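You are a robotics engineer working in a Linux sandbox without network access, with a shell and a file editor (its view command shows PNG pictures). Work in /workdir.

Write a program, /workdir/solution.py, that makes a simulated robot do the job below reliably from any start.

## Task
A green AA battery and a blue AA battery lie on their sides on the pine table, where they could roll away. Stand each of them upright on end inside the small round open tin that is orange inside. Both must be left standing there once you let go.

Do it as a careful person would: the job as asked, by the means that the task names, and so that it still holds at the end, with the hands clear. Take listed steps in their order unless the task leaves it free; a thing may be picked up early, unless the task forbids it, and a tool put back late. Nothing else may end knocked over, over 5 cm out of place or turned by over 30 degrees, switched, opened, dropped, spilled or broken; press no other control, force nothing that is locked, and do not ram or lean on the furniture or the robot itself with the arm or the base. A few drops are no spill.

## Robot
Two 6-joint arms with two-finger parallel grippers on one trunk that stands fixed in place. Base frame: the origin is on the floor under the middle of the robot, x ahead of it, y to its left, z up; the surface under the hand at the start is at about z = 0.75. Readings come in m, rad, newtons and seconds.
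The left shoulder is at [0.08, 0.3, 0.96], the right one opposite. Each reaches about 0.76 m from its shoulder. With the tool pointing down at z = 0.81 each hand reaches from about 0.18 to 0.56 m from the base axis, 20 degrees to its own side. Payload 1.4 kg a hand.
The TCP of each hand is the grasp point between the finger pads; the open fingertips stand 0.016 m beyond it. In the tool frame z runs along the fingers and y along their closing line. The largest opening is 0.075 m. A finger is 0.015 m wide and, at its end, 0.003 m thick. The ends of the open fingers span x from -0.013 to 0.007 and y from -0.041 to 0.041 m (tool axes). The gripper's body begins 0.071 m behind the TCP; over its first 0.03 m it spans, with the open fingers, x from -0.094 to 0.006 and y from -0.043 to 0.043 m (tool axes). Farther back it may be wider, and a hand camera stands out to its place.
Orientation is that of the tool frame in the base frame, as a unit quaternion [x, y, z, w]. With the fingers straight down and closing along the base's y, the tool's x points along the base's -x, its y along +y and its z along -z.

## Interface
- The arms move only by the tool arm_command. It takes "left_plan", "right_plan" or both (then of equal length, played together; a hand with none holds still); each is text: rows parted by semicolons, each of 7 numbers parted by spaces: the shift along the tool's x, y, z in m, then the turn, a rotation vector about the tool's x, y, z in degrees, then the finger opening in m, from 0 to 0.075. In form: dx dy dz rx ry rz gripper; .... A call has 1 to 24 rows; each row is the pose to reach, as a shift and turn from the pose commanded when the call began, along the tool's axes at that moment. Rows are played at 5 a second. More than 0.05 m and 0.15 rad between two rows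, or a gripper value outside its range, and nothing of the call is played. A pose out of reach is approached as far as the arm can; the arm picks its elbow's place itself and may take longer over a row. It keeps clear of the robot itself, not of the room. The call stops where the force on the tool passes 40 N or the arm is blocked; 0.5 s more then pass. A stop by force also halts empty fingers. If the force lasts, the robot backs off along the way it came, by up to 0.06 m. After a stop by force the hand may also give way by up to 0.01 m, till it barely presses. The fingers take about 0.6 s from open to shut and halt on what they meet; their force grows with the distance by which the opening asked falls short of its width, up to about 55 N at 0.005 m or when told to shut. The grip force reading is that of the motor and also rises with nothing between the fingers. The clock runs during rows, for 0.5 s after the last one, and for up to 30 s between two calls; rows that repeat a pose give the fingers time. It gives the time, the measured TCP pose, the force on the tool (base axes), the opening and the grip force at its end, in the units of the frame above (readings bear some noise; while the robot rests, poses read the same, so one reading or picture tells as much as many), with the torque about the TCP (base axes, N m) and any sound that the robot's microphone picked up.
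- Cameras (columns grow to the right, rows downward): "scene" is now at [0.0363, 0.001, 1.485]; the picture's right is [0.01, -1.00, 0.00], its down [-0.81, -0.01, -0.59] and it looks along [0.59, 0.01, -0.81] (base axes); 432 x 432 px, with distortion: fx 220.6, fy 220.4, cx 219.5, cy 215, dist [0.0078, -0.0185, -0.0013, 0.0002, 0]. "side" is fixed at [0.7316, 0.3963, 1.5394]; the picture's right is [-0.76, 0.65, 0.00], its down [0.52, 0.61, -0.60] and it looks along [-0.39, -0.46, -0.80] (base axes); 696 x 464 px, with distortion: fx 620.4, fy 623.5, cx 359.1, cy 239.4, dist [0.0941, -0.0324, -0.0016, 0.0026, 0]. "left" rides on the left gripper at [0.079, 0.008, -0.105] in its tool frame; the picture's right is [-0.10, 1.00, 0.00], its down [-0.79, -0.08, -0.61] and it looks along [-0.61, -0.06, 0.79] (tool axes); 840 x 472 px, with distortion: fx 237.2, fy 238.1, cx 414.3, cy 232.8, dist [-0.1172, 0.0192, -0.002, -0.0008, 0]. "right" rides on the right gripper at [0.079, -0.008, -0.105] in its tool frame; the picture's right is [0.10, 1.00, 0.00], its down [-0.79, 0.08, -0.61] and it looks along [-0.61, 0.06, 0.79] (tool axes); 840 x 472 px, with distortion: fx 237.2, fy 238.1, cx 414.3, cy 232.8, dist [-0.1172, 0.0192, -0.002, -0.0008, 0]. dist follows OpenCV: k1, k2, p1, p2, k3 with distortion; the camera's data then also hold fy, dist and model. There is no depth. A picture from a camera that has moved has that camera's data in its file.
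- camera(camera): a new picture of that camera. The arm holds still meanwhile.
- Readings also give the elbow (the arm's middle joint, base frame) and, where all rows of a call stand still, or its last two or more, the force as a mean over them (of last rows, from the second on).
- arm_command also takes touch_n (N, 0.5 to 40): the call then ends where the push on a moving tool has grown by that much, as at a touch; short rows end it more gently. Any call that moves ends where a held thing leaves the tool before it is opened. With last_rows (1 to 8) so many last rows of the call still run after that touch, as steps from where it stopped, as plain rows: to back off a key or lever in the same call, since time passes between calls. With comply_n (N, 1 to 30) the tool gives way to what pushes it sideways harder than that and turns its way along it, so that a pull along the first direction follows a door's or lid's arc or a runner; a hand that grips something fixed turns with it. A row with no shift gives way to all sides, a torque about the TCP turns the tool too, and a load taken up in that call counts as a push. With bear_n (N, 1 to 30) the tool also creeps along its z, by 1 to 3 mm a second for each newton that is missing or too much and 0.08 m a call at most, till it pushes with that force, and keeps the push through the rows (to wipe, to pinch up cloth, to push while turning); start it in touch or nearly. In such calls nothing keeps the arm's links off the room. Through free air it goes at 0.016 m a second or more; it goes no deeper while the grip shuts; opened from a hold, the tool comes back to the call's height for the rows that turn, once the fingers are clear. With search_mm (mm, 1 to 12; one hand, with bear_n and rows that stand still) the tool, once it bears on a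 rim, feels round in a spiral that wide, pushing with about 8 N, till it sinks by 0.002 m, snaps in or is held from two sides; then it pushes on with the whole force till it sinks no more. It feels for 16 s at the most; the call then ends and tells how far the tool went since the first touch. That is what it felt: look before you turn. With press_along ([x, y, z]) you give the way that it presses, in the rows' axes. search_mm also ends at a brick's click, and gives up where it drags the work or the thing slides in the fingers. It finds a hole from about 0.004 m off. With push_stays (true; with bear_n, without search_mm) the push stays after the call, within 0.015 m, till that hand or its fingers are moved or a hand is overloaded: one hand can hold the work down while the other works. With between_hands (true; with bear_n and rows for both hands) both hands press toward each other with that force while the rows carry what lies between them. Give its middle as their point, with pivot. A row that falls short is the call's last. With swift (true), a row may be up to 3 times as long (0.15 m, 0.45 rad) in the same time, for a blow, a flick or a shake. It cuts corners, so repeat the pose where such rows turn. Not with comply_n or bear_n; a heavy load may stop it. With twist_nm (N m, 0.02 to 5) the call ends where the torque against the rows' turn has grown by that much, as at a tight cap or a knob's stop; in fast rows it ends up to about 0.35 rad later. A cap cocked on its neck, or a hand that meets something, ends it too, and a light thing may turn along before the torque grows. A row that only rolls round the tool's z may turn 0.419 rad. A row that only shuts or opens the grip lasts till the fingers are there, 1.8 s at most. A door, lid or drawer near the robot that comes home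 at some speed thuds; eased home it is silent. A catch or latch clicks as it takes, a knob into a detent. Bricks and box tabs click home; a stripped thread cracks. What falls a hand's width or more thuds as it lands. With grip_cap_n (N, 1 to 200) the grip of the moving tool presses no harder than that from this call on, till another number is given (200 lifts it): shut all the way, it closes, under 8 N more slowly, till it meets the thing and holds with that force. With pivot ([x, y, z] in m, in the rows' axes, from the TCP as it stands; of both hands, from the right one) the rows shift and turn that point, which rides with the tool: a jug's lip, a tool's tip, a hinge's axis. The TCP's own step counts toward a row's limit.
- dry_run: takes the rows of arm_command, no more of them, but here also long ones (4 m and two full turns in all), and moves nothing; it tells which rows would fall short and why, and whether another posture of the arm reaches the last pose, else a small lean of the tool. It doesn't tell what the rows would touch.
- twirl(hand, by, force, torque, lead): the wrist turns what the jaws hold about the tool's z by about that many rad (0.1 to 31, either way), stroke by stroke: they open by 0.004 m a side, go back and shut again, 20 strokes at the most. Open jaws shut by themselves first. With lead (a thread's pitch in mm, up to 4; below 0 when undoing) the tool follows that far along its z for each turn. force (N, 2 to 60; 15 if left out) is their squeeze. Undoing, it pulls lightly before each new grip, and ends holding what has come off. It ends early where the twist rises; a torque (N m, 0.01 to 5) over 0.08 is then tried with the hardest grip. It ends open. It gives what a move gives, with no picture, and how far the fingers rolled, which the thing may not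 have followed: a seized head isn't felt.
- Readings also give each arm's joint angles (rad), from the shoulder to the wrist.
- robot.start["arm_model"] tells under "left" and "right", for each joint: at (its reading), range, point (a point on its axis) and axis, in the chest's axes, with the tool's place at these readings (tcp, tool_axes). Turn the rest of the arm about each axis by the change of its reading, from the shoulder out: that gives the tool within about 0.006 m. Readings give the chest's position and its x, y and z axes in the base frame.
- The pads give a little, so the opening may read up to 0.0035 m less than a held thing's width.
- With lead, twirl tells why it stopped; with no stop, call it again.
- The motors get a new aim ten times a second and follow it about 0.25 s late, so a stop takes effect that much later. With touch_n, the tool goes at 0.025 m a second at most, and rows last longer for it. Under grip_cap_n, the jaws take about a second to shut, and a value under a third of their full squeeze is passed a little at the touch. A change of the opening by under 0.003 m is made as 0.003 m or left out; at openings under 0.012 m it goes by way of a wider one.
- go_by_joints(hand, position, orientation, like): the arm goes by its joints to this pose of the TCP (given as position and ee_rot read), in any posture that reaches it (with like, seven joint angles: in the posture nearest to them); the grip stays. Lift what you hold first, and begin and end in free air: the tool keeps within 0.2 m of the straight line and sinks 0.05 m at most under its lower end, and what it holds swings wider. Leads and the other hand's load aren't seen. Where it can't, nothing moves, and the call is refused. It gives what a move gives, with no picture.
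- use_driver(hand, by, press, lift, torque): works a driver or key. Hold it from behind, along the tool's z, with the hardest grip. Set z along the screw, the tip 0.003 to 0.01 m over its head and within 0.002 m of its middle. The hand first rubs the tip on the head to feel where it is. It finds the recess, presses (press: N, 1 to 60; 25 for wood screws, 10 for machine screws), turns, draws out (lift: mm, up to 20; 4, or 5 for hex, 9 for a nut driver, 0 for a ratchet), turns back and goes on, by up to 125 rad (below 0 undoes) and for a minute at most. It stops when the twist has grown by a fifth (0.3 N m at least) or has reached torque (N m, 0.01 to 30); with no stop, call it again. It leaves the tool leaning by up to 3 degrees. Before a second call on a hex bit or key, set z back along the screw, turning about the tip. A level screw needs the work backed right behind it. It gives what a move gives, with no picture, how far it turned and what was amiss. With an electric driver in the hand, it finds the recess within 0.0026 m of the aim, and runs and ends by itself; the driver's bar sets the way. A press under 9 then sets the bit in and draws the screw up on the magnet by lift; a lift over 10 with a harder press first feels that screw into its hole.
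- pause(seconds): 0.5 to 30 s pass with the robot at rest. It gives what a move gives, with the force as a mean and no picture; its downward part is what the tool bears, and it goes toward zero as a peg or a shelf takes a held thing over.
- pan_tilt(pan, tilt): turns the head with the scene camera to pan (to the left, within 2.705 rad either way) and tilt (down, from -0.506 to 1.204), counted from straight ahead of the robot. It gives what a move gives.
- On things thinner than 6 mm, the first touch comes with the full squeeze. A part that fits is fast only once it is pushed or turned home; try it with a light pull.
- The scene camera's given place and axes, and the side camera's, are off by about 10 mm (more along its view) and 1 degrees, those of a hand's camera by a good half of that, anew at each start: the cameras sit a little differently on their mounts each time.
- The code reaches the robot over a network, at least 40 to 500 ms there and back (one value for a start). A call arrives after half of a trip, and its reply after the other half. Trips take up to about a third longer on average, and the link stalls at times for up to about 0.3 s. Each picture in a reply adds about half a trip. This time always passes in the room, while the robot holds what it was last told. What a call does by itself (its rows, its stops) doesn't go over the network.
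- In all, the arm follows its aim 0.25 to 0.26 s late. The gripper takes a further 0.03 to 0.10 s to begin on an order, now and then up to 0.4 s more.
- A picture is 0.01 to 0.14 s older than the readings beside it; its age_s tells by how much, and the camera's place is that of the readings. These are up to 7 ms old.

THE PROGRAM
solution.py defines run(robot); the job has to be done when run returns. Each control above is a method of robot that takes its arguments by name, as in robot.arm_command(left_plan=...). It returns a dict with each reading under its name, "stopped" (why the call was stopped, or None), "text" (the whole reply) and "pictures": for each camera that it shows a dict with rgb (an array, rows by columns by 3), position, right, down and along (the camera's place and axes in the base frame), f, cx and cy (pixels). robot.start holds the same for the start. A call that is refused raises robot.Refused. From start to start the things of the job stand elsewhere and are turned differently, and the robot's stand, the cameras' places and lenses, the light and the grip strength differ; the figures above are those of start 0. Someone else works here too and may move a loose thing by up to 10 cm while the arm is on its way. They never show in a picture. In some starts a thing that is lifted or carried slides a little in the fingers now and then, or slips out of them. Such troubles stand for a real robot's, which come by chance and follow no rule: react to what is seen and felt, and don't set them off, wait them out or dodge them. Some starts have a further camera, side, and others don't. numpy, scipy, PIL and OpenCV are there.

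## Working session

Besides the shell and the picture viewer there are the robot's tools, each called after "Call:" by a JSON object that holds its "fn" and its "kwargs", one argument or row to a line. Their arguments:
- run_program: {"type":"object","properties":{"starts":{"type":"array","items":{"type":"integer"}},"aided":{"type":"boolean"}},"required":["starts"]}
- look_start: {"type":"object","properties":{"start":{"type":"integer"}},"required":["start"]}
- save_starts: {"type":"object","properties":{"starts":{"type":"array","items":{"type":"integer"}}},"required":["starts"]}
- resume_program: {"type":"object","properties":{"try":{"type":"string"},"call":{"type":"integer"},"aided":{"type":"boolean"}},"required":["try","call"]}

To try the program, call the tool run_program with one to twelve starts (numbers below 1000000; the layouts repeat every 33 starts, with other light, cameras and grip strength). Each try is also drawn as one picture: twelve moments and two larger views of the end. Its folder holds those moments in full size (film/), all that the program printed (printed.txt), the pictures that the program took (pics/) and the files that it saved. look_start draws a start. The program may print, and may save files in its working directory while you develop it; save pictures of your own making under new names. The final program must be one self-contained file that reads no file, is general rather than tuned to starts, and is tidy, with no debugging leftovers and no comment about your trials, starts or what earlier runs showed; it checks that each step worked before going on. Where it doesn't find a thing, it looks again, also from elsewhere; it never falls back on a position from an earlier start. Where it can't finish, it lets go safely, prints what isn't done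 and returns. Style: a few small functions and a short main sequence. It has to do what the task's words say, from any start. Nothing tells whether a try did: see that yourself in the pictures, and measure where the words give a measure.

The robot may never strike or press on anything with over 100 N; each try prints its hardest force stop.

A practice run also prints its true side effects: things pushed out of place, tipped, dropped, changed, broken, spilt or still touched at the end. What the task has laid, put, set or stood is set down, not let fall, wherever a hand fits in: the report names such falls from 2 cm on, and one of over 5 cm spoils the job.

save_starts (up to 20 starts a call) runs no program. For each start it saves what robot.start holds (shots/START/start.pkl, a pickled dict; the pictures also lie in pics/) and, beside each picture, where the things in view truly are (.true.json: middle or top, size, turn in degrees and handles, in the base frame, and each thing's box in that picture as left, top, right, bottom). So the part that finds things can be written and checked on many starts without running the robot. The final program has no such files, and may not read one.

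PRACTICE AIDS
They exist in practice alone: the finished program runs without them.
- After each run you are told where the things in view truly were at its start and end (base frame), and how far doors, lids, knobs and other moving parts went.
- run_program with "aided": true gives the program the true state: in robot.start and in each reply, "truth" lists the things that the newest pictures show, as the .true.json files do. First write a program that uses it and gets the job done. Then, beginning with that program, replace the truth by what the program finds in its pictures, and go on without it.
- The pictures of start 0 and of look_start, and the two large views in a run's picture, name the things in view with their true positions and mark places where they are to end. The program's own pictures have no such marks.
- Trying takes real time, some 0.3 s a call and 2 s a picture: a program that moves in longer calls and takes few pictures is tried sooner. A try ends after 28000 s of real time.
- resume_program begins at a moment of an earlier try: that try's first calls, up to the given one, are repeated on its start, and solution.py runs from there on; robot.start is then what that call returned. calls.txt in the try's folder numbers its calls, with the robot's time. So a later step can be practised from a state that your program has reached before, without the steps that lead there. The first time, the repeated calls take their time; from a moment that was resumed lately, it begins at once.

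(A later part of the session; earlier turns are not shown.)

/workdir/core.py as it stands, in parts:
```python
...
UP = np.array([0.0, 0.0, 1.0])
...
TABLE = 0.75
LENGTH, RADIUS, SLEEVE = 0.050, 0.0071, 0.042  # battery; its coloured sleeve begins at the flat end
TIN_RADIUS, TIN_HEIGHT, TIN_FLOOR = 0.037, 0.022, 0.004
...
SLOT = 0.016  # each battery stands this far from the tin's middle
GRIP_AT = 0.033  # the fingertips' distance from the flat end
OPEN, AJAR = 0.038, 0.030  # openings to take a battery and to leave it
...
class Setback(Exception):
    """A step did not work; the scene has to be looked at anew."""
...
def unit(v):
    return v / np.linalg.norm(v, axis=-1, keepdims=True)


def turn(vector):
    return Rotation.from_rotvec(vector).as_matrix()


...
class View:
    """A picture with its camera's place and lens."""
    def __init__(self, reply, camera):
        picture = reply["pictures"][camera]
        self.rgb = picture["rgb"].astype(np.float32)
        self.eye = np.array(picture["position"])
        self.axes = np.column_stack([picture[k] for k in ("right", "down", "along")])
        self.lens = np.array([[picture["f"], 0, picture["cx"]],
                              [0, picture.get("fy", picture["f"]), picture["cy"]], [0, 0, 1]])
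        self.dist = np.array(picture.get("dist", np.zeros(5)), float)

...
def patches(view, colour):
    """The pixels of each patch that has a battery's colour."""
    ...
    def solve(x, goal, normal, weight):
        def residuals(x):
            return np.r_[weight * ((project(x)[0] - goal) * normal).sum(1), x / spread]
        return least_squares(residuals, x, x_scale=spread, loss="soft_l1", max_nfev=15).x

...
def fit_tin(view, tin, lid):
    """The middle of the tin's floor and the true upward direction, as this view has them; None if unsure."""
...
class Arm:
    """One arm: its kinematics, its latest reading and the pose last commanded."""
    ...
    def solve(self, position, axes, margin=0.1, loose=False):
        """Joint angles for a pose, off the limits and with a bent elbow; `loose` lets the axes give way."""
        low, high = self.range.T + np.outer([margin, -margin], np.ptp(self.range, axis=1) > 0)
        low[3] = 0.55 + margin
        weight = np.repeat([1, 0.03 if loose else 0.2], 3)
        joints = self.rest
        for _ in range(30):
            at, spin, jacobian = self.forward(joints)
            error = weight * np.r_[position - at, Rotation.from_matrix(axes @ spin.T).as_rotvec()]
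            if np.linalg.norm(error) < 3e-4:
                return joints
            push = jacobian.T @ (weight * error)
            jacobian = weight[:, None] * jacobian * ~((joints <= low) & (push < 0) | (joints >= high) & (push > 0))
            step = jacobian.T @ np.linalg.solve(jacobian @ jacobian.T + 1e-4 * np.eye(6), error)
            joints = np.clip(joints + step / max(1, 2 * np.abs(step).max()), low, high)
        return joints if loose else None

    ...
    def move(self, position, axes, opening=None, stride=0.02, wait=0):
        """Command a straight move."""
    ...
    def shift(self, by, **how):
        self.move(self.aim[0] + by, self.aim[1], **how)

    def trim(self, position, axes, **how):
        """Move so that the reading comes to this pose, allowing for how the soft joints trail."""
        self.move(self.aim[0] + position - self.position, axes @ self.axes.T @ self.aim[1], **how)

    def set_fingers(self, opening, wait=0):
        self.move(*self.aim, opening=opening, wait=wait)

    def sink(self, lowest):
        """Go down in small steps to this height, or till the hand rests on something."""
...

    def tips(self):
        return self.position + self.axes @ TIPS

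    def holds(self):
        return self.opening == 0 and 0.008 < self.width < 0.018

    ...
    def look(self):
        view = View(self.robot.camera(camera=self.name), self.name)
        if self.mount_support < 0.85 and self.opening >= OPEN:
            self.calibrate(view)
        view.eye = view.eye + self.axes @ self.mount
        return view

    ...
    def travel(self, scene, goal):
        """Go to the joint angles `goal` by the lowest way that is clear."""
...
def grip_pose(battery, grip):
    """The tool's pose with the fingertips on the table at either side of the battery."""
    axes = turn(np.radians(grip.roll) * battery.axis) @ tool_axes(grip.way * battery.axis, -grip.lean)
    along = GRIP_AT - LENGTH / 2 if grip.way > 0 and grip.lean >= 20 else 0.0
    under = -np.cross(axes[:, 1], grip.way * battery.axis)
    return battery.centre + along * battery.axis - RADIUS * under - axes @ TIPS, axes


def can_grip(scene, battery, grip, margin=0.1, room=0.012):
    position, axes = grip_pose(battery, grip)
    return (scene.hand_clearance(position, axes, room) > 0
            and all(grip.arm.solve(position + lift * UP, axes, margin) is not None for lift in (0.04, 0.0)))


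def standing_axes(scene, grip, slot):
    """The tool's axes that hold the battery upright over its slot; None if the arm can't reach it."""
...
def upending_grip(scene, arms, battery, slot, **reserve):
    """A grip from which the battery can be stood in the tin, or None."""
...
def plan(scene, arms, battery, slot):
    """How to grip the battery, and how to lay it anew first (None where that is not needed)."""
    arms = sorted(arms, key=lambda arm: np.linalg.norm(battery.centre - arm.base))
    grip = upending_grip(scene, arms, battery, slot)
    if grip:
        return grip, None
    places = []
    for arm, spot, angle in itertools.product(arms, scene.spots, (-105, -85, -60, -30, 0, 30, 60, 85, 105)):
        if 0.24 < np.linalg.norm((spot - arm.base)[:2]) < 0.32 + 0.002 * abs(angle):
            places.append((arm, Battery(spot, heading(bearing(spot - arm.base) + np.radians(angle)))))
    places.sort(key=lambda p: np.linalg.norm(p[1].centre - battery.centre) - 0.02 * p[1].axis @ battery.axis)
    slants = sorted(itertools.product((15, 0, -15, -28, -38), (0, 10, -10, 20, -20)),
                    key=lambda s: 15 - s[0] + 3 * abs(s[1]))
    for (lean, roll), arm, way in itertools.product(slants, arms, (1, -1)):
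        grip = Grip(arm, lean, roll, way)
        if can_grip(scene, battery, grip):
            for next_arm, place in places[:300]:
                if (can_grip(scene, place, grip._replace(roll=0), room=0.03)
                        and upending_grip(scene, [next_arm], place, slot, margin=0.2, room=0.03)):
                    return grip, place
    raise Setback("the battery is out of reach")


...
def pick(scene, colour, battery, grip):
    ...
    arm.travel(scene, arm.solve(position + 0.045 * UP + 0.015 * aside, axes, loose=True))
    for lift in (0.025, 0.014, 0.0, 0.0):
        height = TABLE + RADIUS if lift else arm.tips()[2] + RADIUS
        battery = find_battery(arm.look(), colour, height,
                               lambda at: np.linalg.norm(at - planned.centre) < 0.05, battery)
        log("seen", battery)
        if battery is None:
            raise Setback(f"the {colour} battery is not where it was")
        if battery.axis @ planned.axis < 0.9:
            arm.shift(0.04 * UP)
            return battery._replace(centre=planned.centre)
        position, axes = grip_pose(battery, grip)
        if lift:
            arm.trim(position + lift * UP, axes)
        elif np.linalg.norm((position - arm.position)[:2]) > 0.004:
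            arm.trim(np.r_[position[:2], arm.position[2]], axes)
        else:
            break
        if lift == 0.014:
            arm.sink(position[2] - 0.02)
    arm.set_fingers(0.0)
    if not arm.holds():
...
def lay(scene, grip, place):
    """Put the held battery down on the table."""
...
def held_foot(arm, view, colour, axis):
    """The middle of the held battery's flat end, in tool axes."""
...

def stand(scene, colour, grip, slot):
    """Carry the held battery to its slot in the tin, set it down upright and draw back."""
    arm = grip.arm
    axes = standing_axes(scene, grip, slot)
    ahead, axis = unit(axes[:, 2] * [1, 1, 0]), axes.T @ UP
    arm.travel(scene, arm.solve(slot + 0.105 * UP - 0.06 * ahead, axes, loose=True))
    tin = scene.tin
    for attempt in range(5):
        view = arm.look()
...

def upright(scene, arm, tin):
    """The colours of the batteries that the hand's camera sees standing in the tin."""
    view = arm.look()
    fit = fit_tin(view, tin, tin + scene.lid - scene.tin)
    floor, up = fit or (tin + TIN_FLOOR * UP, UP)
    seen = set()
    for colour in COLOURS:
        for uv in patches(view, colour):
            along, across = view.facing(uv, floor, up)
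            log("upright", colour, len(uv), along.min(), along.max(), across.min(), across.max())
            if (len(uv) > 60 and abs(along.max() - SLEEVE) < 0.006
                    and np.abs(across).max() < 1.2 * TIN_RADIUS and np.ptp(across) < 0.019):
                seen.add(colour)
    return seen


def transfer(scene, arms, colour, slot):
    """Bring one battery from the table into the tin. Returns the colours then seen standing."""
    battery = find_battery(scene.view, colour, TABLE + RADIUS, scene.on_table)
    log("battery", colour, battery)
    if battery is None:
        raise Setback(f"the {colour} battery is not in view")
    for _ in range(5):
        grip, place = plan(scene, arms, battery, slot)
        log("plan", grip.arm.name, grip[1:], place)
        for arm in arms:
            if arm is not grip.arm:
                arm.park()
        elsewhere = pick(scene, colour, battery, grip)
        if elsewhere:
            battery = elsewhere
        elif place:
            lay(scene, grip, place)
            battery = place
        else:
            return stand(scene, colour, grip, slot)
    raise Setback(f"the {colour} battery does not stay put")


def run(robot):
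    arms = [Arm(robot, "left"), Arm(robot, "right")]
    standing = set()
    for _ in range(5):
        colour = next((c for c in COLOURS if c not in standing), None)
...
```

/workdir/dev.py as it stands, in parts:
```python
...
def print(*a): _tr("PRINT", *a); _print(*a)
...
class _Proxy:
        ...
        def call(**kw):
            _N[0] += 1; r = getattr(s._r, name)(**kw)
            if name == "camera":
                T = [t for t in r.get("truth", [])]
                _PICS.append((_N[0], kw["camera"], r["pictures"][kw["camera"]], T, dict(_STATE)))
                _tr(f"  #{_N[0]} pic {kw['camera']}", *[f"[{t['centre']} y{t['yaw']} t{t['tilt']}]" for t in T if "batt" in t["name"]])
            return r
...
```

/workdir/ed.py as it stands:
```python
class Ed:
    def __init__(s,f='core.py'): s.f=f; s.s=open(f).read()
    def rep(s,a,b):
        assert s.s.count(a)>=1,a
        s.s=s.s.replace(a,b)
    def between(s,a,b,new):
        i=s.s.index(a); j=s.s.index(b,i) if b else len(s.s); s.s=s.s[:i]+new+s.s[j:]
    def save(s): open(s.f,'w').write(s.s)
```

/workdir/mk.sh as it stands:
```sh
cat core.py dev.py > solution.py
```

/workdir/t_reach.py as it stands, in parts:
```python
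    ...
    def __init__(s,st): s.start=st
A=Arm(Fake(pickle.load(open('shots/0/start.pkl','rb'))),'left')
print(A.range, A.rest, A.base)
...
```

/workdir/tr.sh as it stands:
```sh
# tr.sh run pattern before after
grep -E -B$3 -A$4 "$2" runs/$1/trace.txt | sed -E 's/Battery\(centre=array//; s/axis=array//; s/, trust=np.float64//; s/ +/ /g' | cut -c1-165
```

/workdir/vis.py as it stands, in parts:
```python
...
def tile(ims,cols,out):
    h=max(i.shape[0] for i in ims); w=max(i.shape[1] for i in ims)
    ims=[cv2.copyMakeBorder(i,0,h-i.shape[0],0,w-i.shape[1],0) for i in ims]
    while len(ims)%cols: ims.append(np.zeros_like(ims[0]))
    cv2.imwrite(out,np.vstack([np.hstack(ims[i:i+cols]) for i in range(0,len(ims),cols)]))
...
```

```bash
cd /workdir && python3 - <<'EOF'
exec(open('core.py').read())
import pickle
from vis import tile
def log(*a,**k): pass
np.set_printoptions(precision=2,suppress=True,linewidth=200)
class Fake:
    def __init__(s,st): s.start=st
A=Arm(Fake(pickle.load(open('shots/0/start.pkl','rb'))),'right')
for n,cam,p,T,st in pickle.load(open('runs/011_start0/log.pkl','rb')):
    if cam=='right' and n<130: print(n,A.solve(st[cam][0],st[cam][1],0,True))
L=pickle.load(open('runs/011_start3/log.pkl','rb'))
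ims=[]
for n,c,p,T,st in L:
    if 78<n<100 and c!='scene':
        v=View({'pictures':{c:p}},c); im=(255*(p['rgb']/255)**.7).astype(np.uint8)[...,::-1].copy(); im2=im.copy()
        for uv in patches(v,'blue'): im2[uv[:,1],uv[:,0]]=(255,0,255)
        ims+= [cv2.resize(i[130:300,330:500],None,fx=1.7,fy=1.7) for i in(im,im2)]
tile(ims,6,'v/a.png')
EOF
grep -h "out of reach" runs/011_start0/calls.txt runs/011_start0/printed.txt | head -3; sed -n 104,108p runs/011_start0/calls.txt | cut -c1-400
```

```text
52 [0.1  1.06 0.   0.98 1.05 1.31 1.71]
54 [0.1  1.12 0.   0.91 1.03 1.32 1.83]
60 [0.12 1.16 0.   0.94 0.97 1.32 1.84]
80 [ 0.44  1.02  0.    1.09  1.16  1.98 -1.2 ]
82 [ 0.47  1.11  0.    1.06  1.15  1.98 -1.19]
90 [ 0.48  1.17  0.    1.02  1.12  1.98 -1.15]
103 [ 0.4   1.09  0.    0.93  1.17  1.9  -1.34]
105 [ 0.42  1.33  0.    0.55  1.35  1.91 -1.24]
110 [ 0.42  1.36  0.    0.55  1.29  1.92 -1.25]
112 [ 0.42  1.35  0.    0.55  1.28  1.9  -1.24]
124 [-0.02  1.    0.    1.09  1.06  1.31  1.54]
126 [-0.01  1.07  0.    1.03  1.03  1.31  1.64]
104 121.8 s arm_command
105 122.2 s camera
106 123.4 s arm_command
107 124.5 s arm_command
108 125.7 s arm_command
```

View /workdir/v/a.png

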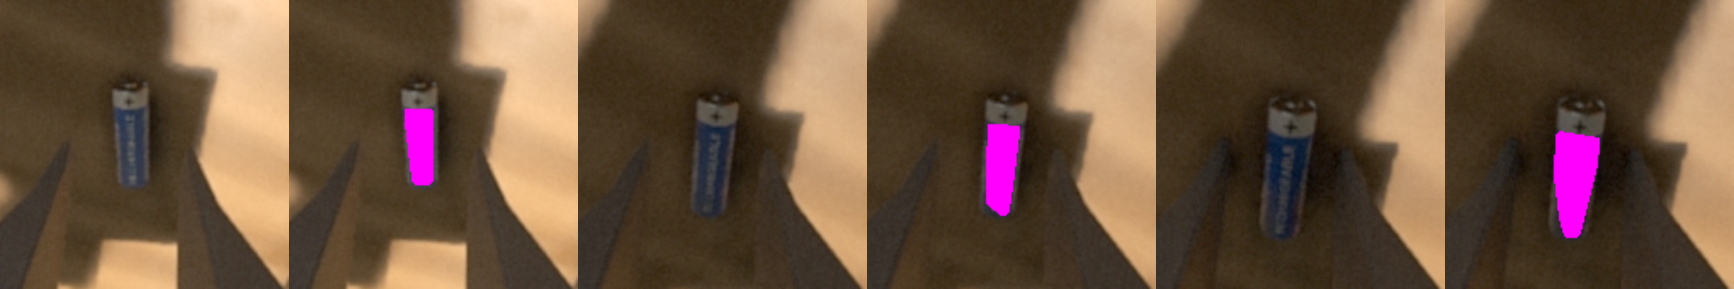

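```bash
cd /workdir && python3 - <<'EOF'
from ed import Ed
e=Ed()
e.rep("low[3] = 0.55 + margin","low[3] = 0.55 + 2 * margin")
e.between("        if battery.axis @ planned.axis < 0.9:","        if lift:\n            arm.trim",'''        position, axes = grip_pose(battery, grip)
        if battery.axis @ planned.axis < 0.9 or lift and arm.solve(position, axes, margin=0.04) is None:
            arm.shift(0.04 * UP)
            return battery._replace(centre=np.r_[battery.centre[:2], TABLE + RADIUS])
''')
e.rep("and upending_grip(scene, [next_arm], place, slot, margin=0.2, room=0.03)","and upending_grip(scene, [next_arm], place, slot, margin=0.18, room=0.03)")
e.between("def stand(","def upright(",'''def line_up(scene, arm, colour, axis, slot):
    """Bring the held battery upright over its slot, by sight.

    Returns the tool's position that will set it on the tin's floor, and where the tin is."""
    tin = scene.tin
    for _ in range(7):
        view = arm.look()
        foot, fit = held_foot(arm, view, colour, axis), fit_tin(view, tin, tin + scene.lid - scene.tin)
        if fit is None:
            arm.shift(0.012 * UP)
            continue
        floor, up = fit
        tin = floor - TIN_FLOOR * up
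        tilt = np.cross(arm.axes @ axis, up)
        axes = turn(tilt) @ arm.axes
        position = floor + turn(np.cross(UP, up)) @ (slot - scene.tin) - axes @ foot
        height, off = (arm.position - position) @ up, np.linalg.norm(np.cross(arm.position - position, up))
        log("over", np.degrees(tilt), height, position + height * up - arm.position)
        if off < 0.005 and np.linalg.norm(tilt) < np.radians(2.5) and height < HOVER + 0.012:
            arm.trim(position + 0.012 * up, axes, stride=0.006)
            return position, tin
        arm.trim(position + HOVER * up, axes)
    raise Setback("the battery could not be lined up with the tin")


def stand(scene, colour, grip, slot):
    """Carry the held battery to its slot in the tin, set it down upright and draw back."""
    arm = grip.arm
    axes = standing_axes(scene, grip, slot)
    ahead = unit(axes[:, 2] * [1, 1, 0])
    arm.travel(scene, arm.solve(slot + 0.115 * UP - 0.06 * ahead, axes, loose=True))
    position, tin = line_up(scene, arm, colour, axes.T @ UP, slot)
    arm.sink(position[2] - 0.0035)
    log("down", position - arm.position, look=arm)
    if arm.position[2] > position[2] + 0.008:
        raise Setback("the battery did not come down on the tin's floor")
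    arm.set_fingers(0.02, wait=2)
    arm.set_fingers(AJAR)
    arm.move(arm.position + 0.05 * UP - 0.06 * ahead, arm.aim[1], stride=0.012)
    return upright(scene, arm, tin)


''')
e.rep("GRIP_AT = 0.033","HOVER = 0.04  # the flat end's height over the tin's floor while it is lined up\nGRIP_AT = 0.033")
e.rep('''        else:
            return stand(scene, colour, grip, slot)
''','''        else:
            try:
                return stand(scene, colour, grip, slot)
            finally:
                if grip.arm.holds():
                    grip.arm.back_off()
                    lay(scene, grip, battery)
''')
e.rep('''            for arm in arms:
                if arm.position[2] < 0.9:
                    arm.move(arm.position + 0.05 * UP, arm.aim[1])
''','''            for arm in arms:
                arm.back_off()
''')
e.rep('''    def tips(self):''','''    def back_off(self):
        """Rise clear of the table and the tins."""
        if self.position[2] < 0.93:
            self.move(self.position + 0.055 * UP, self.aim[1], stride=0.012)

    def tips(self):''')
e.rep("for _ in range(5):\n        colour","for _ in range(7):\n        colour")
e.save()
EOF
python3 t_plan.py 1 | sed 's/tin err.*wall[^|]*//' | grep -E "UNREACH|mv0.[2-9]|1[0-9][0-9]d|None"; sh mk.sh
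```

```text
6 | g 16mm 2d l(25, 0, 1)  0.0s | b 24mm 176d r(-15, 0, -1) mv0.08 0.1s
18 | g 11mm 3d l(25, 0, 1)  0.0s | b 15mm 1d r(-28, 0, 1) mv0.50 0.4s
20 | g 25mm 1d l(-28, 0, 1) mv0.14 0.0s | b 25mm 5d r(-28, 0, -1) mv0.39 1.4s
```

Call:
{"fn": "run_program", "kwargs": {
  "starts": [3,4,5,6,7,8,9,10,11,12,13,14],
  "aided": true
}}

```text
start 3: the program ran to its end; ended at 295 s after 294 calls; force stops 0; side effects: none; picture: runs/012_start3/film.png
truly, at the start (base frame, m): rechargeable aa battery middle [0.455, 0.209, 0.757], turned 3.0 degrees; round pick tin middle [0.541, -0.02, 0.84], turned 0.0 degrees; rechargeable aa battery middle [0.537, -0.246, 0.757], turned -153.0 degrees; eraser middle [0.671, 0.2, 0.756], turned 0.0 degrees; lid middle [0.561, -0.02, 0.82], turned 0.0 degrees; tin of toffees middle [0.561, -0.02, 0.788], turned 0.0 degrees; pick tin lid middle [0.721, -0.2, 0.753], turned 0.0 degrees
truly, at the end (base frame, m): rechargeable aa battery middle [0.553, -0.017, 0.858], turned -137.0 degrees; round pick tin middle [0.541, -0.02, 0.84], turned 0.0 degrees; rechargeable aa battery middle [0.529, -0.015, 0.858], turned -179.0 degrees
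Setback: the green battery is not where it was
Setback: the blue battery is not where it was
Setback: the blue battery is not where it was
Setback: the blue battery is not where it was
Setback: the blue battery is not where it was
standing: ['blue', 'green']

start 4: the program ran to its end; ended at 77 s after 90 calls; force stops 0; side effects: none; picture: runs/012_start4/film.png
truly, at the start (base frame, m): rechargeable aa battery middle [0.389, -0.06, 0.757], turned 131.0 degrees; round pick tin middle [0.47, -0.213, 0.84], turned 0.0 degrees; rechargeable aa battery middle [0.274, -0.319, 0.757], turned 91.0 degrees; lid middle [0.49, -0.213, 0.82], turned 0.0 degrees; tin of toffees middle [0.49, -0.213, 0.788], turned 0.0 degrees; pick tin lid middle [0.65, -0.393, 0.753], turned 0.0 degrees; eraser middle [0.6, 0.007, 0.756], turned 0.0 degrees
truly, at the end (base frame, m): rechargeable aa battery middle [0.488, -0.219, 0.858], turned 170.0 degrees; round pick tin middle [0.47, -0.213, 0.84], turned 0.0 degrees; rechargeable aa battery middle [0.459, -0.207, 0.858], turned -177.0 degrees
standing: ['blue', 'green']

start 5: the program ran to its end; ended at 91 s after 96 calls; force stops 0; side effects: none; picture: runs/012_start5/film.png
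truly, at the start (base frame, m): rechargeable aa battery middle [0.406, 0.129, 0.757], turned 79.0 degrees; round pick tin middle [0.52, -0.15, 0.84], turned 0.0 degrees; rechargeable aa battery middle [0.366, -0.446, 0.757], turned 88.0 degrees; lid middle [0.54, -0.15, 0.82], turned 0.0 degrees; tin of toffees middle [0.54, -0.15, 0.788], turned 0.0 degrees; pick tin lid middle [0.7, -0.33, 0.753], turned 0.0 degrees; eraser middle [0.65, 0.07, 0.756], turned 0.0 degrees
truly, at the end (base frame, m): rechargeable aa battery middle [0.534, -0.157, 0.858], turned 93.0 degrees; round pick tin middle [0.52, -0.15, 0.84], turned 0.0 degrees; rechargeable aa battery middle [0.515, -0.145, 0.858], turned -150.0 degrees
standing: ['blue', 'green']

start 6: the program ran to its end; ended at 156 s after 148 calls; force stops 0; side effects: none; picture: runs/012_start6/film.png
truly, at the start (base frame, m): rechargeable aa battery middle [0.381, -0.001, 0.757], turned 49.0 degrees; round pick tin middle [0.52, -0.155, 0.84], turned 0.0 degrees; rechargeable aa battery middle [0.555, -0.299, 0.757], turned -129.0 degrees; lid middle [0.54, -0.155, 0.82], turned 0.0 degrees; tin of toffees middle [0.54, -0.155, 0.788], turned 0.0 degrees; pick tin lid middle [0.7, -0.335, 0.753], turned 0.0 degrees; eraser middle [0.65, 0.065, 0.756], turned 0.0 degrees
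truly, at the end (base frame, m): rechargeable aa battery middle [0.528, -0.155, 0.858], turned 129.0 degrees; round pick tin middle [0.52, -0.155, 0.84], turned 0.0 degrees; rechargeable aa battery middle [0.555, -0.299, 0.757], turned -129.0 degrees
Setback: the blue battery is not where it was
Setback: the blue battery is not where it was
Setback: the blue battery is not where it was
Setback: the blue battery is not where it was
Setback: the blue battery is not where it was
Setback: the blue battery is not where it was
standing: ['green']

start 7: the program ran to its end; ended at 39 s after 48 calls; force stops 0; side effects: none; picture: runs/012_start7/film.png
truly, at the start (base frame, m): rechargeable aa battery middle [0.547, 0.336, 0.757], turned 88.0 degrees; round pick tin middle [0.57, 0.122, 0.84], turned 0.0 degrees; rechargeable aa battery middle [0.407, -0.186, 0.757], turned 27.0 degrees; pick tin lid middle [0.75, -0.058, 0.753], turned 0.0 degrees
truly, at the end (base frame, m): rechargeable aa battery middle [0.626, 0.326, 0.757], turned 171.0 degrees; round pick tin middle [0.57, 0.122, 0.84], turned 0.0 degrees; rechargeable aa battery middle [0.407, -0.186, 0.757], turned 27.0 degrees
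Setback: the green battery is not where it was
Setback: the green battery is not where it was
Setback: the green battery is not in view
Setback: the green battery is not in view
Setback: the green battery is not in view
Setback: the green battery is not in view
Setback: the green battery is not in view
standing: []

start 8: the program ran to its end; ended at 316 s after 280 calls; force stops 0; side effects: none; picture: runs/012_start8/film.png
truly, at the start (base frame, m): rechargeable aa battery middle [0.574, 0.313, 0.757], turned -156.0 degrees; round pick tin middle [0.52, 0.126, 0.84], turned 0.0 degrees; rechargeable aa battery middle [0.473, -0.067, 0.757], turned -158.0 degrees; pick tin lid middle [0.7, -0.054, 0.753], turned 0.0 degrees
truly, at the end (base frame, m): rechargeable aa battery middle [0.546, 0.126, 0.849], turned 157.0 degrees; round pick tin middle [0.495, 0.128, 0.84], turned 6.0 degrees; rechargeable aa battery middle [0.473, -0.067, 0.757], turned -158.0 degrees
Setback: the green battery does not stay put
Setback: the green battery does not stay put
Setback: the fingers missed the green battery
Setback: the green battery is not where it was
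Setback: the green battery is not in view
Setback: the green battery is not in view
standing: []

start 9: the program ran to its end; ended at 75 s after 90 calls; force stops 0; side effects: none; picture: runs/012_start9/film.png
truly, at the start (base frame, m): rechargeable aa battery middle [0.343, 0.314, 0.757], turned -13.0 degrees; round pick tin middle [0.52, 0.163, 0.84], turned 0.0 degrees; rechargeable aa battery middle [0.557, -0.026, 0.757], turned -95.0 degrees; lid middle [0.54, 0.163, 0.82], turned 0.0 degrees; tin of toffees middle [0.54, 0.163, 0.788], turned 0.0 degrees; eraser middle [0.65, 0.383, 0.756], turned 0.0 degrees; pick tin lid middle [0.7, -0.017, 0.753], turned 0.0 degrees
truly, at the end (base frame, m): rechargeable aa battery middle [0.548, 0.162, 0.853], turned 165.0 degrees; round pick tin middle [0.504, 0.166, 0.84], turned 6.0 degrees; rechargeable aa battery middle [0.557, -0.026, 0.757], turned -95.0 degrees
Setback: the green battery is not in view
Setback: the green battery is not in view
Setback: the green battery is not in view
Setback: the green battery is not in view
Setback: the green battery is not in view
Setback: the green battery is not in view
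standing: []

start 10: the program ran to its end; ended at 154 s after 176 calls; force stops 0; side effects: none; picture: runs/012_start10/film.png
truly, at the start (base frame, m): rechargeable aa battery middle [0.513, 0.299, 0.757], turned 175.0 degrees; round pick tin middle [0.52, 0.061, 0.84], turned 0.0 degrees; rechargeable aa battery middle [0.308, -0.149, 0.757], turned 36.0 degrees; lid middle [0.54, 0.061, 0.82], turned 0.0 degrees; eraser middle [0.65, 0.281, 0.756], turned 0.0 degrees; tin of toffees middle [0.54, 0.061, 0.788], turned 0.0 degrees; pick tin lid middle [0.7, -0.119, 0.753], turned 0.0 degrees
truly, at the end (base frame, m): rechargeable aa battery middle [0.541, 0.063, 0.858], turned 82.0 degrees; round pick tin middle [0.522, 0.061, 0.84], turned -1.0 degrees; rechargeable aa battery middle [0.502, 0.055, 0.858], turned -162.0 degrees
Setback: the battery did not come down on the tin's floor
standing: ['blue', 'green']

start 11: the program ran to its end; ended at 164 s after 196 calls; force stops 0; side effects: none; picture: runs/012_start11/film.png
truly, at the start (base frame, m): rechargeable aa battery middle [0.591, 0.172, 0.757], turned 113.0 degrees; round pick tin middle [0.552, -0.02, 0.84], turned 0.0 degrees; rechargeable aa battery middle [0.525, -0.197, 0.757], turned -142.0 degrees; eraser middle [0.682, 0.2, 0.756], turned 0.0 degrees; lid middle [0.572, -0.02, 0.82], turned 0.0 degrees; tin of toffees middle [0.572, -0.02, 0.788], turned 0.0 degrees; pick tin lid middle [0.732, -0.2, 0.753], turned 0.0 degrees
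truly, at the end (base frame, m): rechargeable aa battery middle [0.591, 0.172, 0.757], turned 113.0 degrees; round pick tin middle [0.552, -0.02, 0.84], turned 0.0 degrees; rechargeable aa battery middle [0.525, -0.197, 0.757], turned -142.0 degrees
Setback: the green battery is not where it was
Setback: the fingers missed the green battery
Setback: the green battery is not where it was
Setback: the green battery is not where it was
Setback: the green battery is not where it was
Setback: the green battery is not where it was
Setback: the green battery is not where it was
standing: []

start 12: the program ran to its end; ended at 162 s after 153 calls; force stops 0; side effects: none; picture: runs/012_start12/film.png
truly, at the start (base frame, m): rechargeable aa battery middle [0.342, 0.175, 0.757], turned 157.0 degrees; round pick tin middle [0.462, 0.08, 0.84], turned 45.0 degrees; rechargeable aa battery middle [0.596, -0.156, 0.757], turned -128.0 degrees; eraser middle [0.398, 0.327, 0.756], turned 45.0 degrees; lid middle [0.476, 0.094, 0.82], turned 45.0 degrees; tin of toffees middle [0.476, 0.094, 0.788], turned 45.0 degrees; pick tin lid middle [0.716, 0.08, 0.753], turned 45.0 degrees
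truly, at the end (base frame, m): rechargeable aa battery middle [0.342, 0.175, 0.757], turned 157.0 degrees; round pick tin middle [0.462, 0.08, 0.84], turned 45.0 degrees; rechargeable aa battery middle [0.596, -0.156, 0.757], turned -128.0 degrees; eraser middle [0.398, 0.327, 0.756], turned 45.0 degrees
Setback: the green battery is not where it was
Setback: the green battery is not where it was
Setback: the green battery is not where it was
Setback: the green battery is not where it was
Setback: the green battery is not where it was
Setback: the green battery is not where it was
Setback: the green battery is not where it was
standing: []

start 13: the program ran to its end; ended at 130 s after 144 calls; force stops 0; side effects: none; picture: runs/012_start13/film.png
truly, at the start (base frame, m): rechargeable aa battery middle [0.498, 0.388, 0.757], turned -11.0 degrees; round pick tin middle [0.52, 0.117, 0.84], turned 0.0 degrees; rechargeable aa battery middle [0.425, -0.162, 0.757], turned 125.0 degrees; lid middle [0.54, 0.117, 0.82], turned 0.0 degrees; tin of toffees middle [0.54, 0.117, 0.788], turned 0.0 degrees; eraser middle [0.65, 0.337, 0.756], turned 0.0 degrees; pick tin lid middle [0.7, -0.063, 0.753], turned 0.0 degrees
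truly, at the end (base frame, m): rechargeable aa battery middle [0.536, 0.122, 0.858], turned -119.0 degrees; round pick tin middle [0.52, 0.117, 0.84], turned 0.0 degrees; rechargeable aa battery middle [0.503, 0.117, 0.858], turned -165.0 degrees
Setback: the green battery is not where it was
standing: ['blue', 'green']

start 14: the program ran to its end; ended at 70 s after 81 calls; force stops 0; side effects: cell was dropped, not set down; picture: runs/012_start14/film.png
truly, at the start (base frame, m): rechargeable aa battery middle [0.526, 0.153, 0.757], turned -49.0 degrees; round pick tin middle [0.52, -0.135, 0.84], turned 0.0 degrees; rechargeable aa battery middle [0.488, -0.454, 0.757], turned 6.0 degrees; lid middle [0.54, -0.135, 0.82], turned 0.0 degrees; tin of toffees middle [0.54, -0.135, 0.788], turned 0.0 degrees; pick tin lid middle [0.7, -0.315, 0.753], turned 0.0 degrees; eraser middle [0.65, 0.085, 0.756], turned 0.0 degrees
truly, at the end (base frame, m): rechargeable aa battery middle [0.509, 0.077, 0.775], turned -80.0 degrees; round pick tin middle [0.52, -0.135, 0.84], turned 0.0 degrees; rechargeable aa battery middle [0.488, -0.454, 0.757], turned 6.0 degrees
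Setback: stopped (left hand): the held thing left the tool; the commanded pose is now the measured one
Setback: the green battery is not in view
Setback: the green battery is not in view
Setback: the green battery is not in view
Setback: the green battery is not in view
Setback: the green battery is not in view
Setback: the green battery is not in view
standing: []
```

```bash
cd /workdir && cat > pic.py <<'EOF'
# pic.py out cols scale crop run:call[,call..] ...
import sys,pickle,cv2,numpy as np,glob
from vis import tile
out,cols,sc,crop=sys.argv[1],int(sys.argv[2]),float(sys.argv[3]),sys.argv[4]; ims=[]
for a in sys.argv[5:]:
    run,calls=a.split(':'); L=pickle.load(open(f'runs/{run}/log.pkl','rb'))
    R=[tuple(map(int,(c.split('-')*2)[:2])) for c in calls.split(',')]
    for n,c,p,T,st in L:
        if any(a<=n<=b for a,b in R):
            im=(255*(p['rgb']/255)**.75).astype(np.uint8)[...,::-1]
            if crop!='-': x0,y0,x1,y1=map(int,crop.split(',')); im=im[y0:y1,x0:x1]
            im=cv2.resize(np.ascontiguousarray(im),None,fx=sc,fy=sc,interpolation=cv2.INTER_CUBIC if sc>1 else cv2.INTER_AREA)
            cv2.putText(im,f'{run[9:]} #{n}',(5,18),0,.55,(255,255,255),1); ims.append(im)
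tile(ims,cols,out)
EOF
for s in 3 6 7 11 12 13; do echo == $s; grep -E "^plan|^seen|pic|PRINT" runs/012_start$s/trace.txt | sed -E 's/Battery\(centre=array//; s/axis=array//; s/, trust=.*//; s/ +/ /g' | cut -c1-120 | grep -m1 -B6 "not where"; done
```

```text
== 3
plan left (15, 0, 1) ([0.39 , 0.15 , 0.7571]), ([0.9953, 0.0972, 0. ])
 #12 pic left [[0.487, 0.258, 0.757] y4.0 t166] [[0.537, -0.246, 0.757] y-153.0 t0]
seen ([0.4831, 0.2395, 0.7571]), ([0.9971, 0.0756, 0. ])
plan left (0, 0, 1) ([0.51 , 0.27 , 0.7571]), ([0.153 , 0.9882, 0. ])
 #16 pic left [[0.504, 0.288, 0.757] y4.0 t107] [[0.537, -0.246, 0.757] y-153.0 t0]
seen None
PRINT Setback: the green battery is not where it was
== 6
 #50 pic scene [[0.528, -0.155, 0.858] y132.0 t90] [[0.555, -0.299, 0.757] y-129.0 t0]
plan right (-15, 0, -1) ([ 0.51 , -0.36 , 0.7571]), ([-0.3842, -0.9232, 0. ])
 #54 pic right [[0.528, -0.155, 0.858] y132.0 t90] [[0.555, -0.299, 0.757] y-129.0 t0]
seen ([ 0.5575, -0.2973, 0.7571]), ([-0.6464, -0.763 , -0. ])
 #56 pic right [[0.528, -0.155, 0.858] y132.0 t90] [[0.555, -0.299, 0.757] y-129.0 t0]
seen None
PRINT Setback: the blue battery is not where it was
== 7
 #7 pic scene [[0.547, 0.336, 0.757] y88.0 t0] [[0.407, -0.186, 0.757] y27.0 t0]
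plan left (25, -8, 1) None
 #11 pic left [[0.582, 0.332, 0.757] y147.0 t58] [[0.407, -0.186, 0.757] y27.0 t0]
seen ([0.5585, 0.3354, 0.7571]), ([-0.1503, 0.9886, 0. ])
 #13 pic left [[0.626, 0.329, 0.757] y171.0 t66] [[0.407, -0.186, 0.757] y27.0 t0]
seen None
PRINT Setback: the green battery is not where it was
== 11
 #14 pic left [[0.591, 0.172, 0.757] y113.0 t0] [[0.525, -0.197, 0.757] y-142.0 t0]
seen ([0.5823, 0.1912, 0.7571]), ([-0.3716, 0.9284, 0. ])
 #28 pic left [[0.591, 0.172, 0.757] y113.0 t0] [[0.525, -0.197, 0.757] y-142.0 t0]
seen ([0.5919, 0.1712, 0.7506]), ([-0.3832, 0.9237, 0. ])
 #30 pic left [[0.591, 0.172, 0.757] y113.0 t0] [[0.525, -0.197, 0.757] y-142.0 t0]
seen None
PRINT Setback: the green battery is not where it was
== 12
 #13 pic left [[0.342, 0.175, 0.757] y157.0 t0] [[0.596, -0.156, 0.757] y-128.0 t0]
seen ([0.3438, 0.172 , 0.7571]), ([-0.9175, 0.3977, -0. ])
 #15 pic left [[0.342, 0.175, 0.757] y157.0 t0] [[0.596, -0.156, 0.757] y-128.0 t0]
seen ([0.344 , 0.17 , 0.7571]), ([-0.9092, 0.4165, 0. ])
 #23 pic left [[0.342, 0.175, 0.757] y157.0 t0] [[0.596, -0.156, 0.757] y-128.0 t0]
seen None
PRINT Setback: the green battery is not where it was
== 13
 #8 pic scene [[0.498, 0.388, 0.757] y-11.0 t0] [[0.425, -0.162, 0.757] y125.0 t0]
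plan left (0, 0, 1) ([0.48 , 0.3 , 0.7571]), ([0.5 , 0.866, 0. ])
 #11 pic left [[0.45, 0.368, 0.757] y-10.0 t114] [[0.425, -0.162, 0.757] y125.0 t0]
seen None
PRINT Setback: the green battery is not where it was
```

```bash
cd /workdir && python3 pic.py v/a.png 5 1.3 290,80,550,340 012_start6:54,56 012_start11:12,14,28,30 012_start12:15,23 012_start7:11,13; python3 pic.py v/b.png 3 2.5 100,110,330,260 012_start7:30-34 012_start14:70-72 012_start9:88-90 012_start8:279-280
```

```text
(no output)
```

View /workdir/v/a.png

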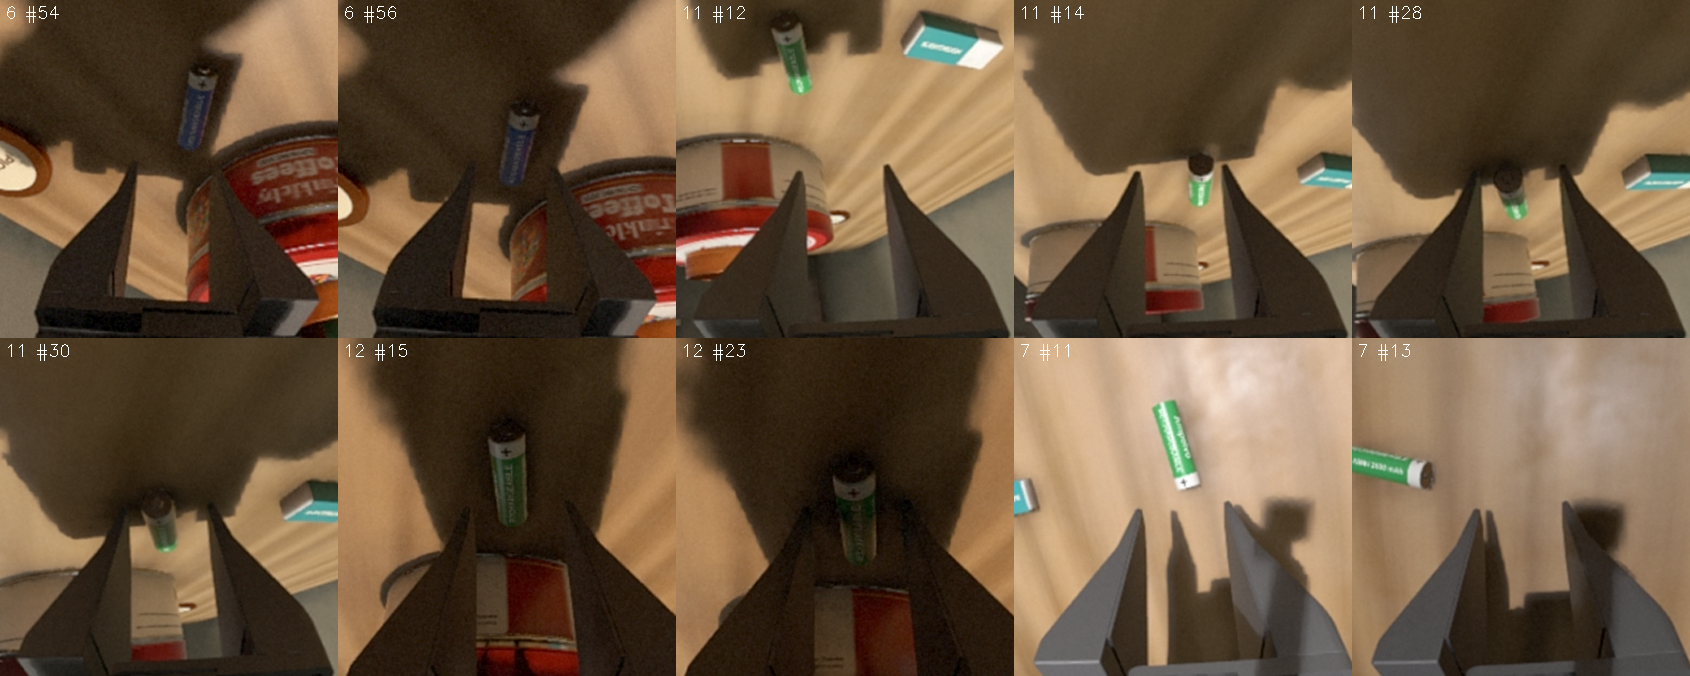

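View /workdir/v/b.png

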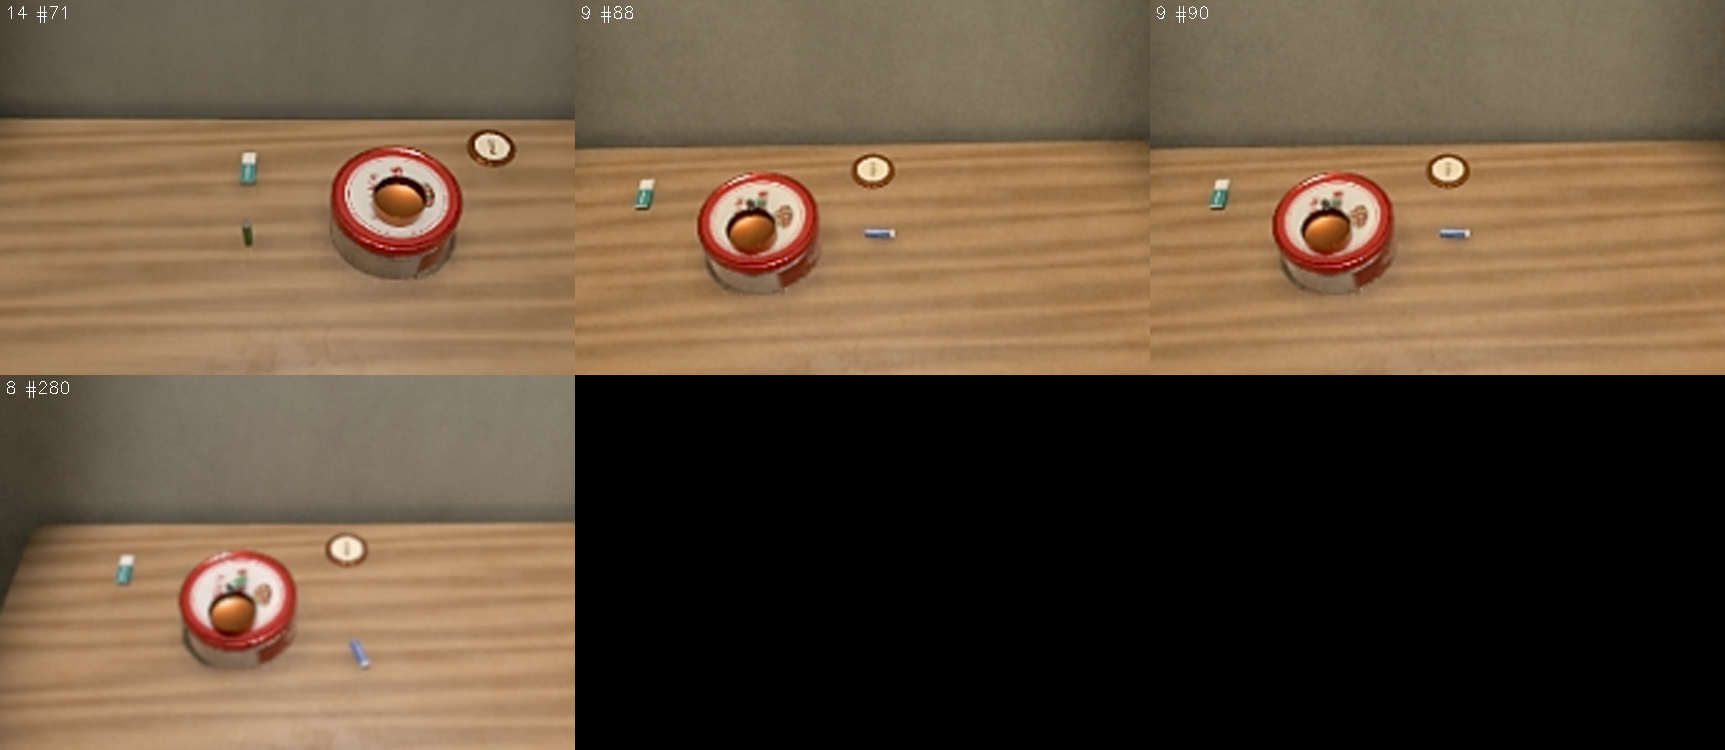

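```bash
cd /workdir && sh tr.sh 012_start9 "^down" 22 9 | grep -v "^upright\|^white"; echo; sh tr.sh 012_start8 "^down" 20 3 | grep -E "over|tin|held|pic|down"; echo;  sh tr.sh 012_start10 "PRINT Setback" 22 0 | grep -E "over|tin|held|pic|down"; echo; sh tr.sh 012_start14 "PRINT Setback: stop" 7 0
```

```text
 #55 l t46.1 [0.3699 0.3851 0.9951] lag [3. 0.1 4.1] [-0.1 -1.4 0.8] F[-2.8, -0.6, 0.9] w0.0126 
 #56 l t47.2 [0.4521 0.3 0.9654] lag [ 1.5 1.3 -1.5] [ 0.5 0.5 -0.3] F[4.1, -0.1, 0.5] w0.0126 
 #57 l t48.3 [0.4741 0.1963 0.9972] lag [ 1.5 1.9 -2.8] [0.5 0.7 0.2] F[5.1, -3.2, 1.4] w0.0126 
 #58 l t49.2 [0.4723 0.1948 0.9457] lag [-0.3 0.4 1.6] [0.3 0.2 0.2] F[-0.4, -0.1, 1.2] w0.0126 
 #59 pic left [[0.498, 0.191, 0.919] y168.0 t119] [[0.557, -0.026, 0.757] y-95.0 t0]
held -0.0328 0.0011 0.0003 0.0117
tin [ 0.0064 -0.0198 0.0084 -0.0455 -0.0165 0.0046 -0.0004] 0.9107 0.76
over [-3.0274 -1.5892 0.0222] 0.0656 [ 0.0429 -0.025 0.0018]
 #60 l t50.8 [0.5124 0.1714 0.918 ] lag [-3.5 3.1 -2.3] [0.5 0.9 0.1] F[-3.1, 2.8, 3.4] w0.0126 
 #61 pic left [[0.539, 0.167, 0.892] y164.0 t122] [[0.557, -0.026, 0.757] y-95.0 t0]
held -0.0327 0.0012 0.0011 0.0112
tin [-0.0005 0.0004 -0.0007 -0.0444 -0.0163 0.0042 0.0001] 0.8571 0.74
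over [-0.1641 -0.6768 0.0274] 0.0369 [ 0.0028 -0.0026 0.0002]
 #62 l t52.9 [0.5206 0.1662 0.9016] lag [1.5 1.6 6. ] [ 0. -0.6 -0.3] F[-0.4, 0.5, 2.8] w0.0129 
 #63 l t53.7 [0.5204 0.1663 0.8964] lag [1.3 1.7 4.8] [ 0.1 -0.5 -0.2] F[1.2, 0.4, 1.1] w0.0129 
 #64 l t54.5 [0.5207 0.1661 0.892 ] lag [1.6 1.5 4.4] [-0.1 -0.6 -0.2] F[1.2, -0.2, 2.2] w0.0129 
 #65 l t55.2 [0.5215 0.1658 0.8896] lag [2.4 1.2 6. ] [-0. -0.8 -0.3] F[0.2, -0.1, 2.5] w0.0129 
 #66 l t56.0 [0.5201 0.1666 0.8827] lag [1. 2. 3.1] [ 0.1 -0.1 -0.2] F[-1.2, -0.7, 3.8] w0.0129 
 #67 l t56.8 [0.5207 0.1662 0.8805] lag [1.6 1.6 4.9] [ 0. -0.5 -0.3] F[0.0, 0.5, 2.5] w0.0129 
 #68 l t57.6 [0.522 0.1663 0.879 ] lag [2.9 1.7 7.1] [-0. -0.9 -0.3] F[-0.1, -0.1, 4.9] w0.0129 
 #69 l t58.4 [0.5225 0.1653 0.8788] lag [3.4 0.7 9.2] [-0.2 -1.3 -0.1] F[0.5, 1.2, 2.0] w0.0129 
 #70 l t59.2 [0.5226 0.1653 0.8791] lag [3.5 0.7 5.5] [-0.2 -1.3 -0.1] F[-0.1, 1.4, 0.0] w0.0129 
down [-0.0068 0.0019 0.0022]
 #71 pic left [[0.55, 0.161, 0.854] y164.0 t125] [[0.557, -0.026, 0.757] y-95.0 t0]
 #72 l t60.8 [0.5221 0.1654 0.8785] lag [3. 0.8 4.9] [-0.3 -1.1 0.1] F[1.7, -0.2, 1.2] w0.0199 
 #73 l t61.8 [0.5209 0.1651 0.8766] lag [1.8 0.5 3. ] [-0. -0.6 -0.1] F[0.5, 1.4, -0.2] w0.0297 
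 #74 l t63.8 [0.4655 0.179 0.9267] lag [ 2.7 -1. 0.1] [ 0.1 -0.4 -0.2] F[2.9, -0.9, -2.0] w0.0297 
 #75 pic left [[0.548, 0.162, 0.853] y165.0 t131] [[0.557, -0.026, 0.757] y-95.0 t0]
tin [-0.0154 0.0017 0.0004 -0.0453 -0.0166 0.0191 -0.0023] 0.8929 0.72
 #76 l t65.1 [0.465 0.1794 0.9856] lag [-0.7 0.4 -4.4] [ 0.1 0.4 -0. ] F[-0.3, 0.9, -1.7] w0.0297 
 #77 l t66.4 [0.3658 0.4533 0.9489] lag [-0.8 -1.1 -0.5] [ 0.2 -0. -0.1] F[-1.0, -1.9, -1.7] w0.0297 

tin [ 0.0063 0.0214 0.0047 -0.0386 -0.011 0.0036 0.0028] 0.7143 0.71
over [-2.0626 -1.1685 0.0223] 0.0735 [0.0411 0.01 0.0001]
 #258 pic left [[0.539, 0.122, 0.888] y158.0 t75] [[0.473, -0.067, 0.757] y-158.0 t0]
held -0.0265 0.0046 0.0002 0.0092
tin [ 0.0001 0.0041 0.0009 -0.0365 -0.0134 0.0034 0.0032] 0.8571 0.75
over [-0.2514 -0.8017 0.0259] 0.0352 [ 0.0041 0.0036 -0.0001]
 #260 pic left [[0.543, 0.125, 0.892] y158.0 t75] [[0.473, -0.067, 0.757] y-158.0 t0]
held -0.0268 0.0044 -0.0001 0.0098
tin [-0.0002 0.0004 0.0002 -0.0349 -0.0132 0.0037 0.003 ] 0.8393 0.75
over [0.0598 0.0102 0.0004] 0.038 [-0. 0.0004 -0. ]
down [-0.0071 0.0016 0.0029]
 #269 pic left [[0.552, 0.123, 0.853] y158.0 t74] [[0.473, -0.067, 0.757] y-158.0 t0]

tin [-0.0001 -0.0002 -0.0001 -0.0213 -0.0347 0.0026 0.0008] 0.75 0.58
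over [ 0.1615 0.4297 -0.0035] 0.0424 [-0.0031 0.0014 -0.0001]
down [-0.0054 0.0027 -0.0154]
 #78 pic left [[0.544, 0.059, 0.873] y156.0 t89] [[0.308, -0.149, 0.757] y36.0 t0]
PRINT Setback: the battery did not come down on the tin's floor

 #63 pic left [[0.48, 0.158, 0.757] y-108.0 t0] [[0.488, -0.454, 0.757] y6.0 t0]
white -0.2769699 0.0415
seen ([0.4708, 0.1528, 0.7604]), ([-0.252 , -0.9677, 0. ])(1.3110806228321394))
 #64 l t55.3 [0.4696 0.1344 0.7667] lag [1.8 0.6 5.4] [-0. -0.3 -0.1] F[-4.2, 3.0, 2.4] w0.013 
 #65 l t56.5 [0.4674 0.1367 0.8034] lag [-2.2 2.3 -8.3] [ 0.7 0.7 -0.1] F[-0.8, 0.9, -1.6] w0.013 
travel left 1.0 0.02
 #66 l t58.1 [0.4981 0.1159 1.0066] lag [0. 0. 0.] [0. 0. 0.] F[1.1, -0.3, 0.8] w0.0 stopped (left hand): the held thing left the tool; the commanded pose is now the
PRINT Setback: stopped (left hand): the held thing left the tool; the commanded pose is now the measured one
```

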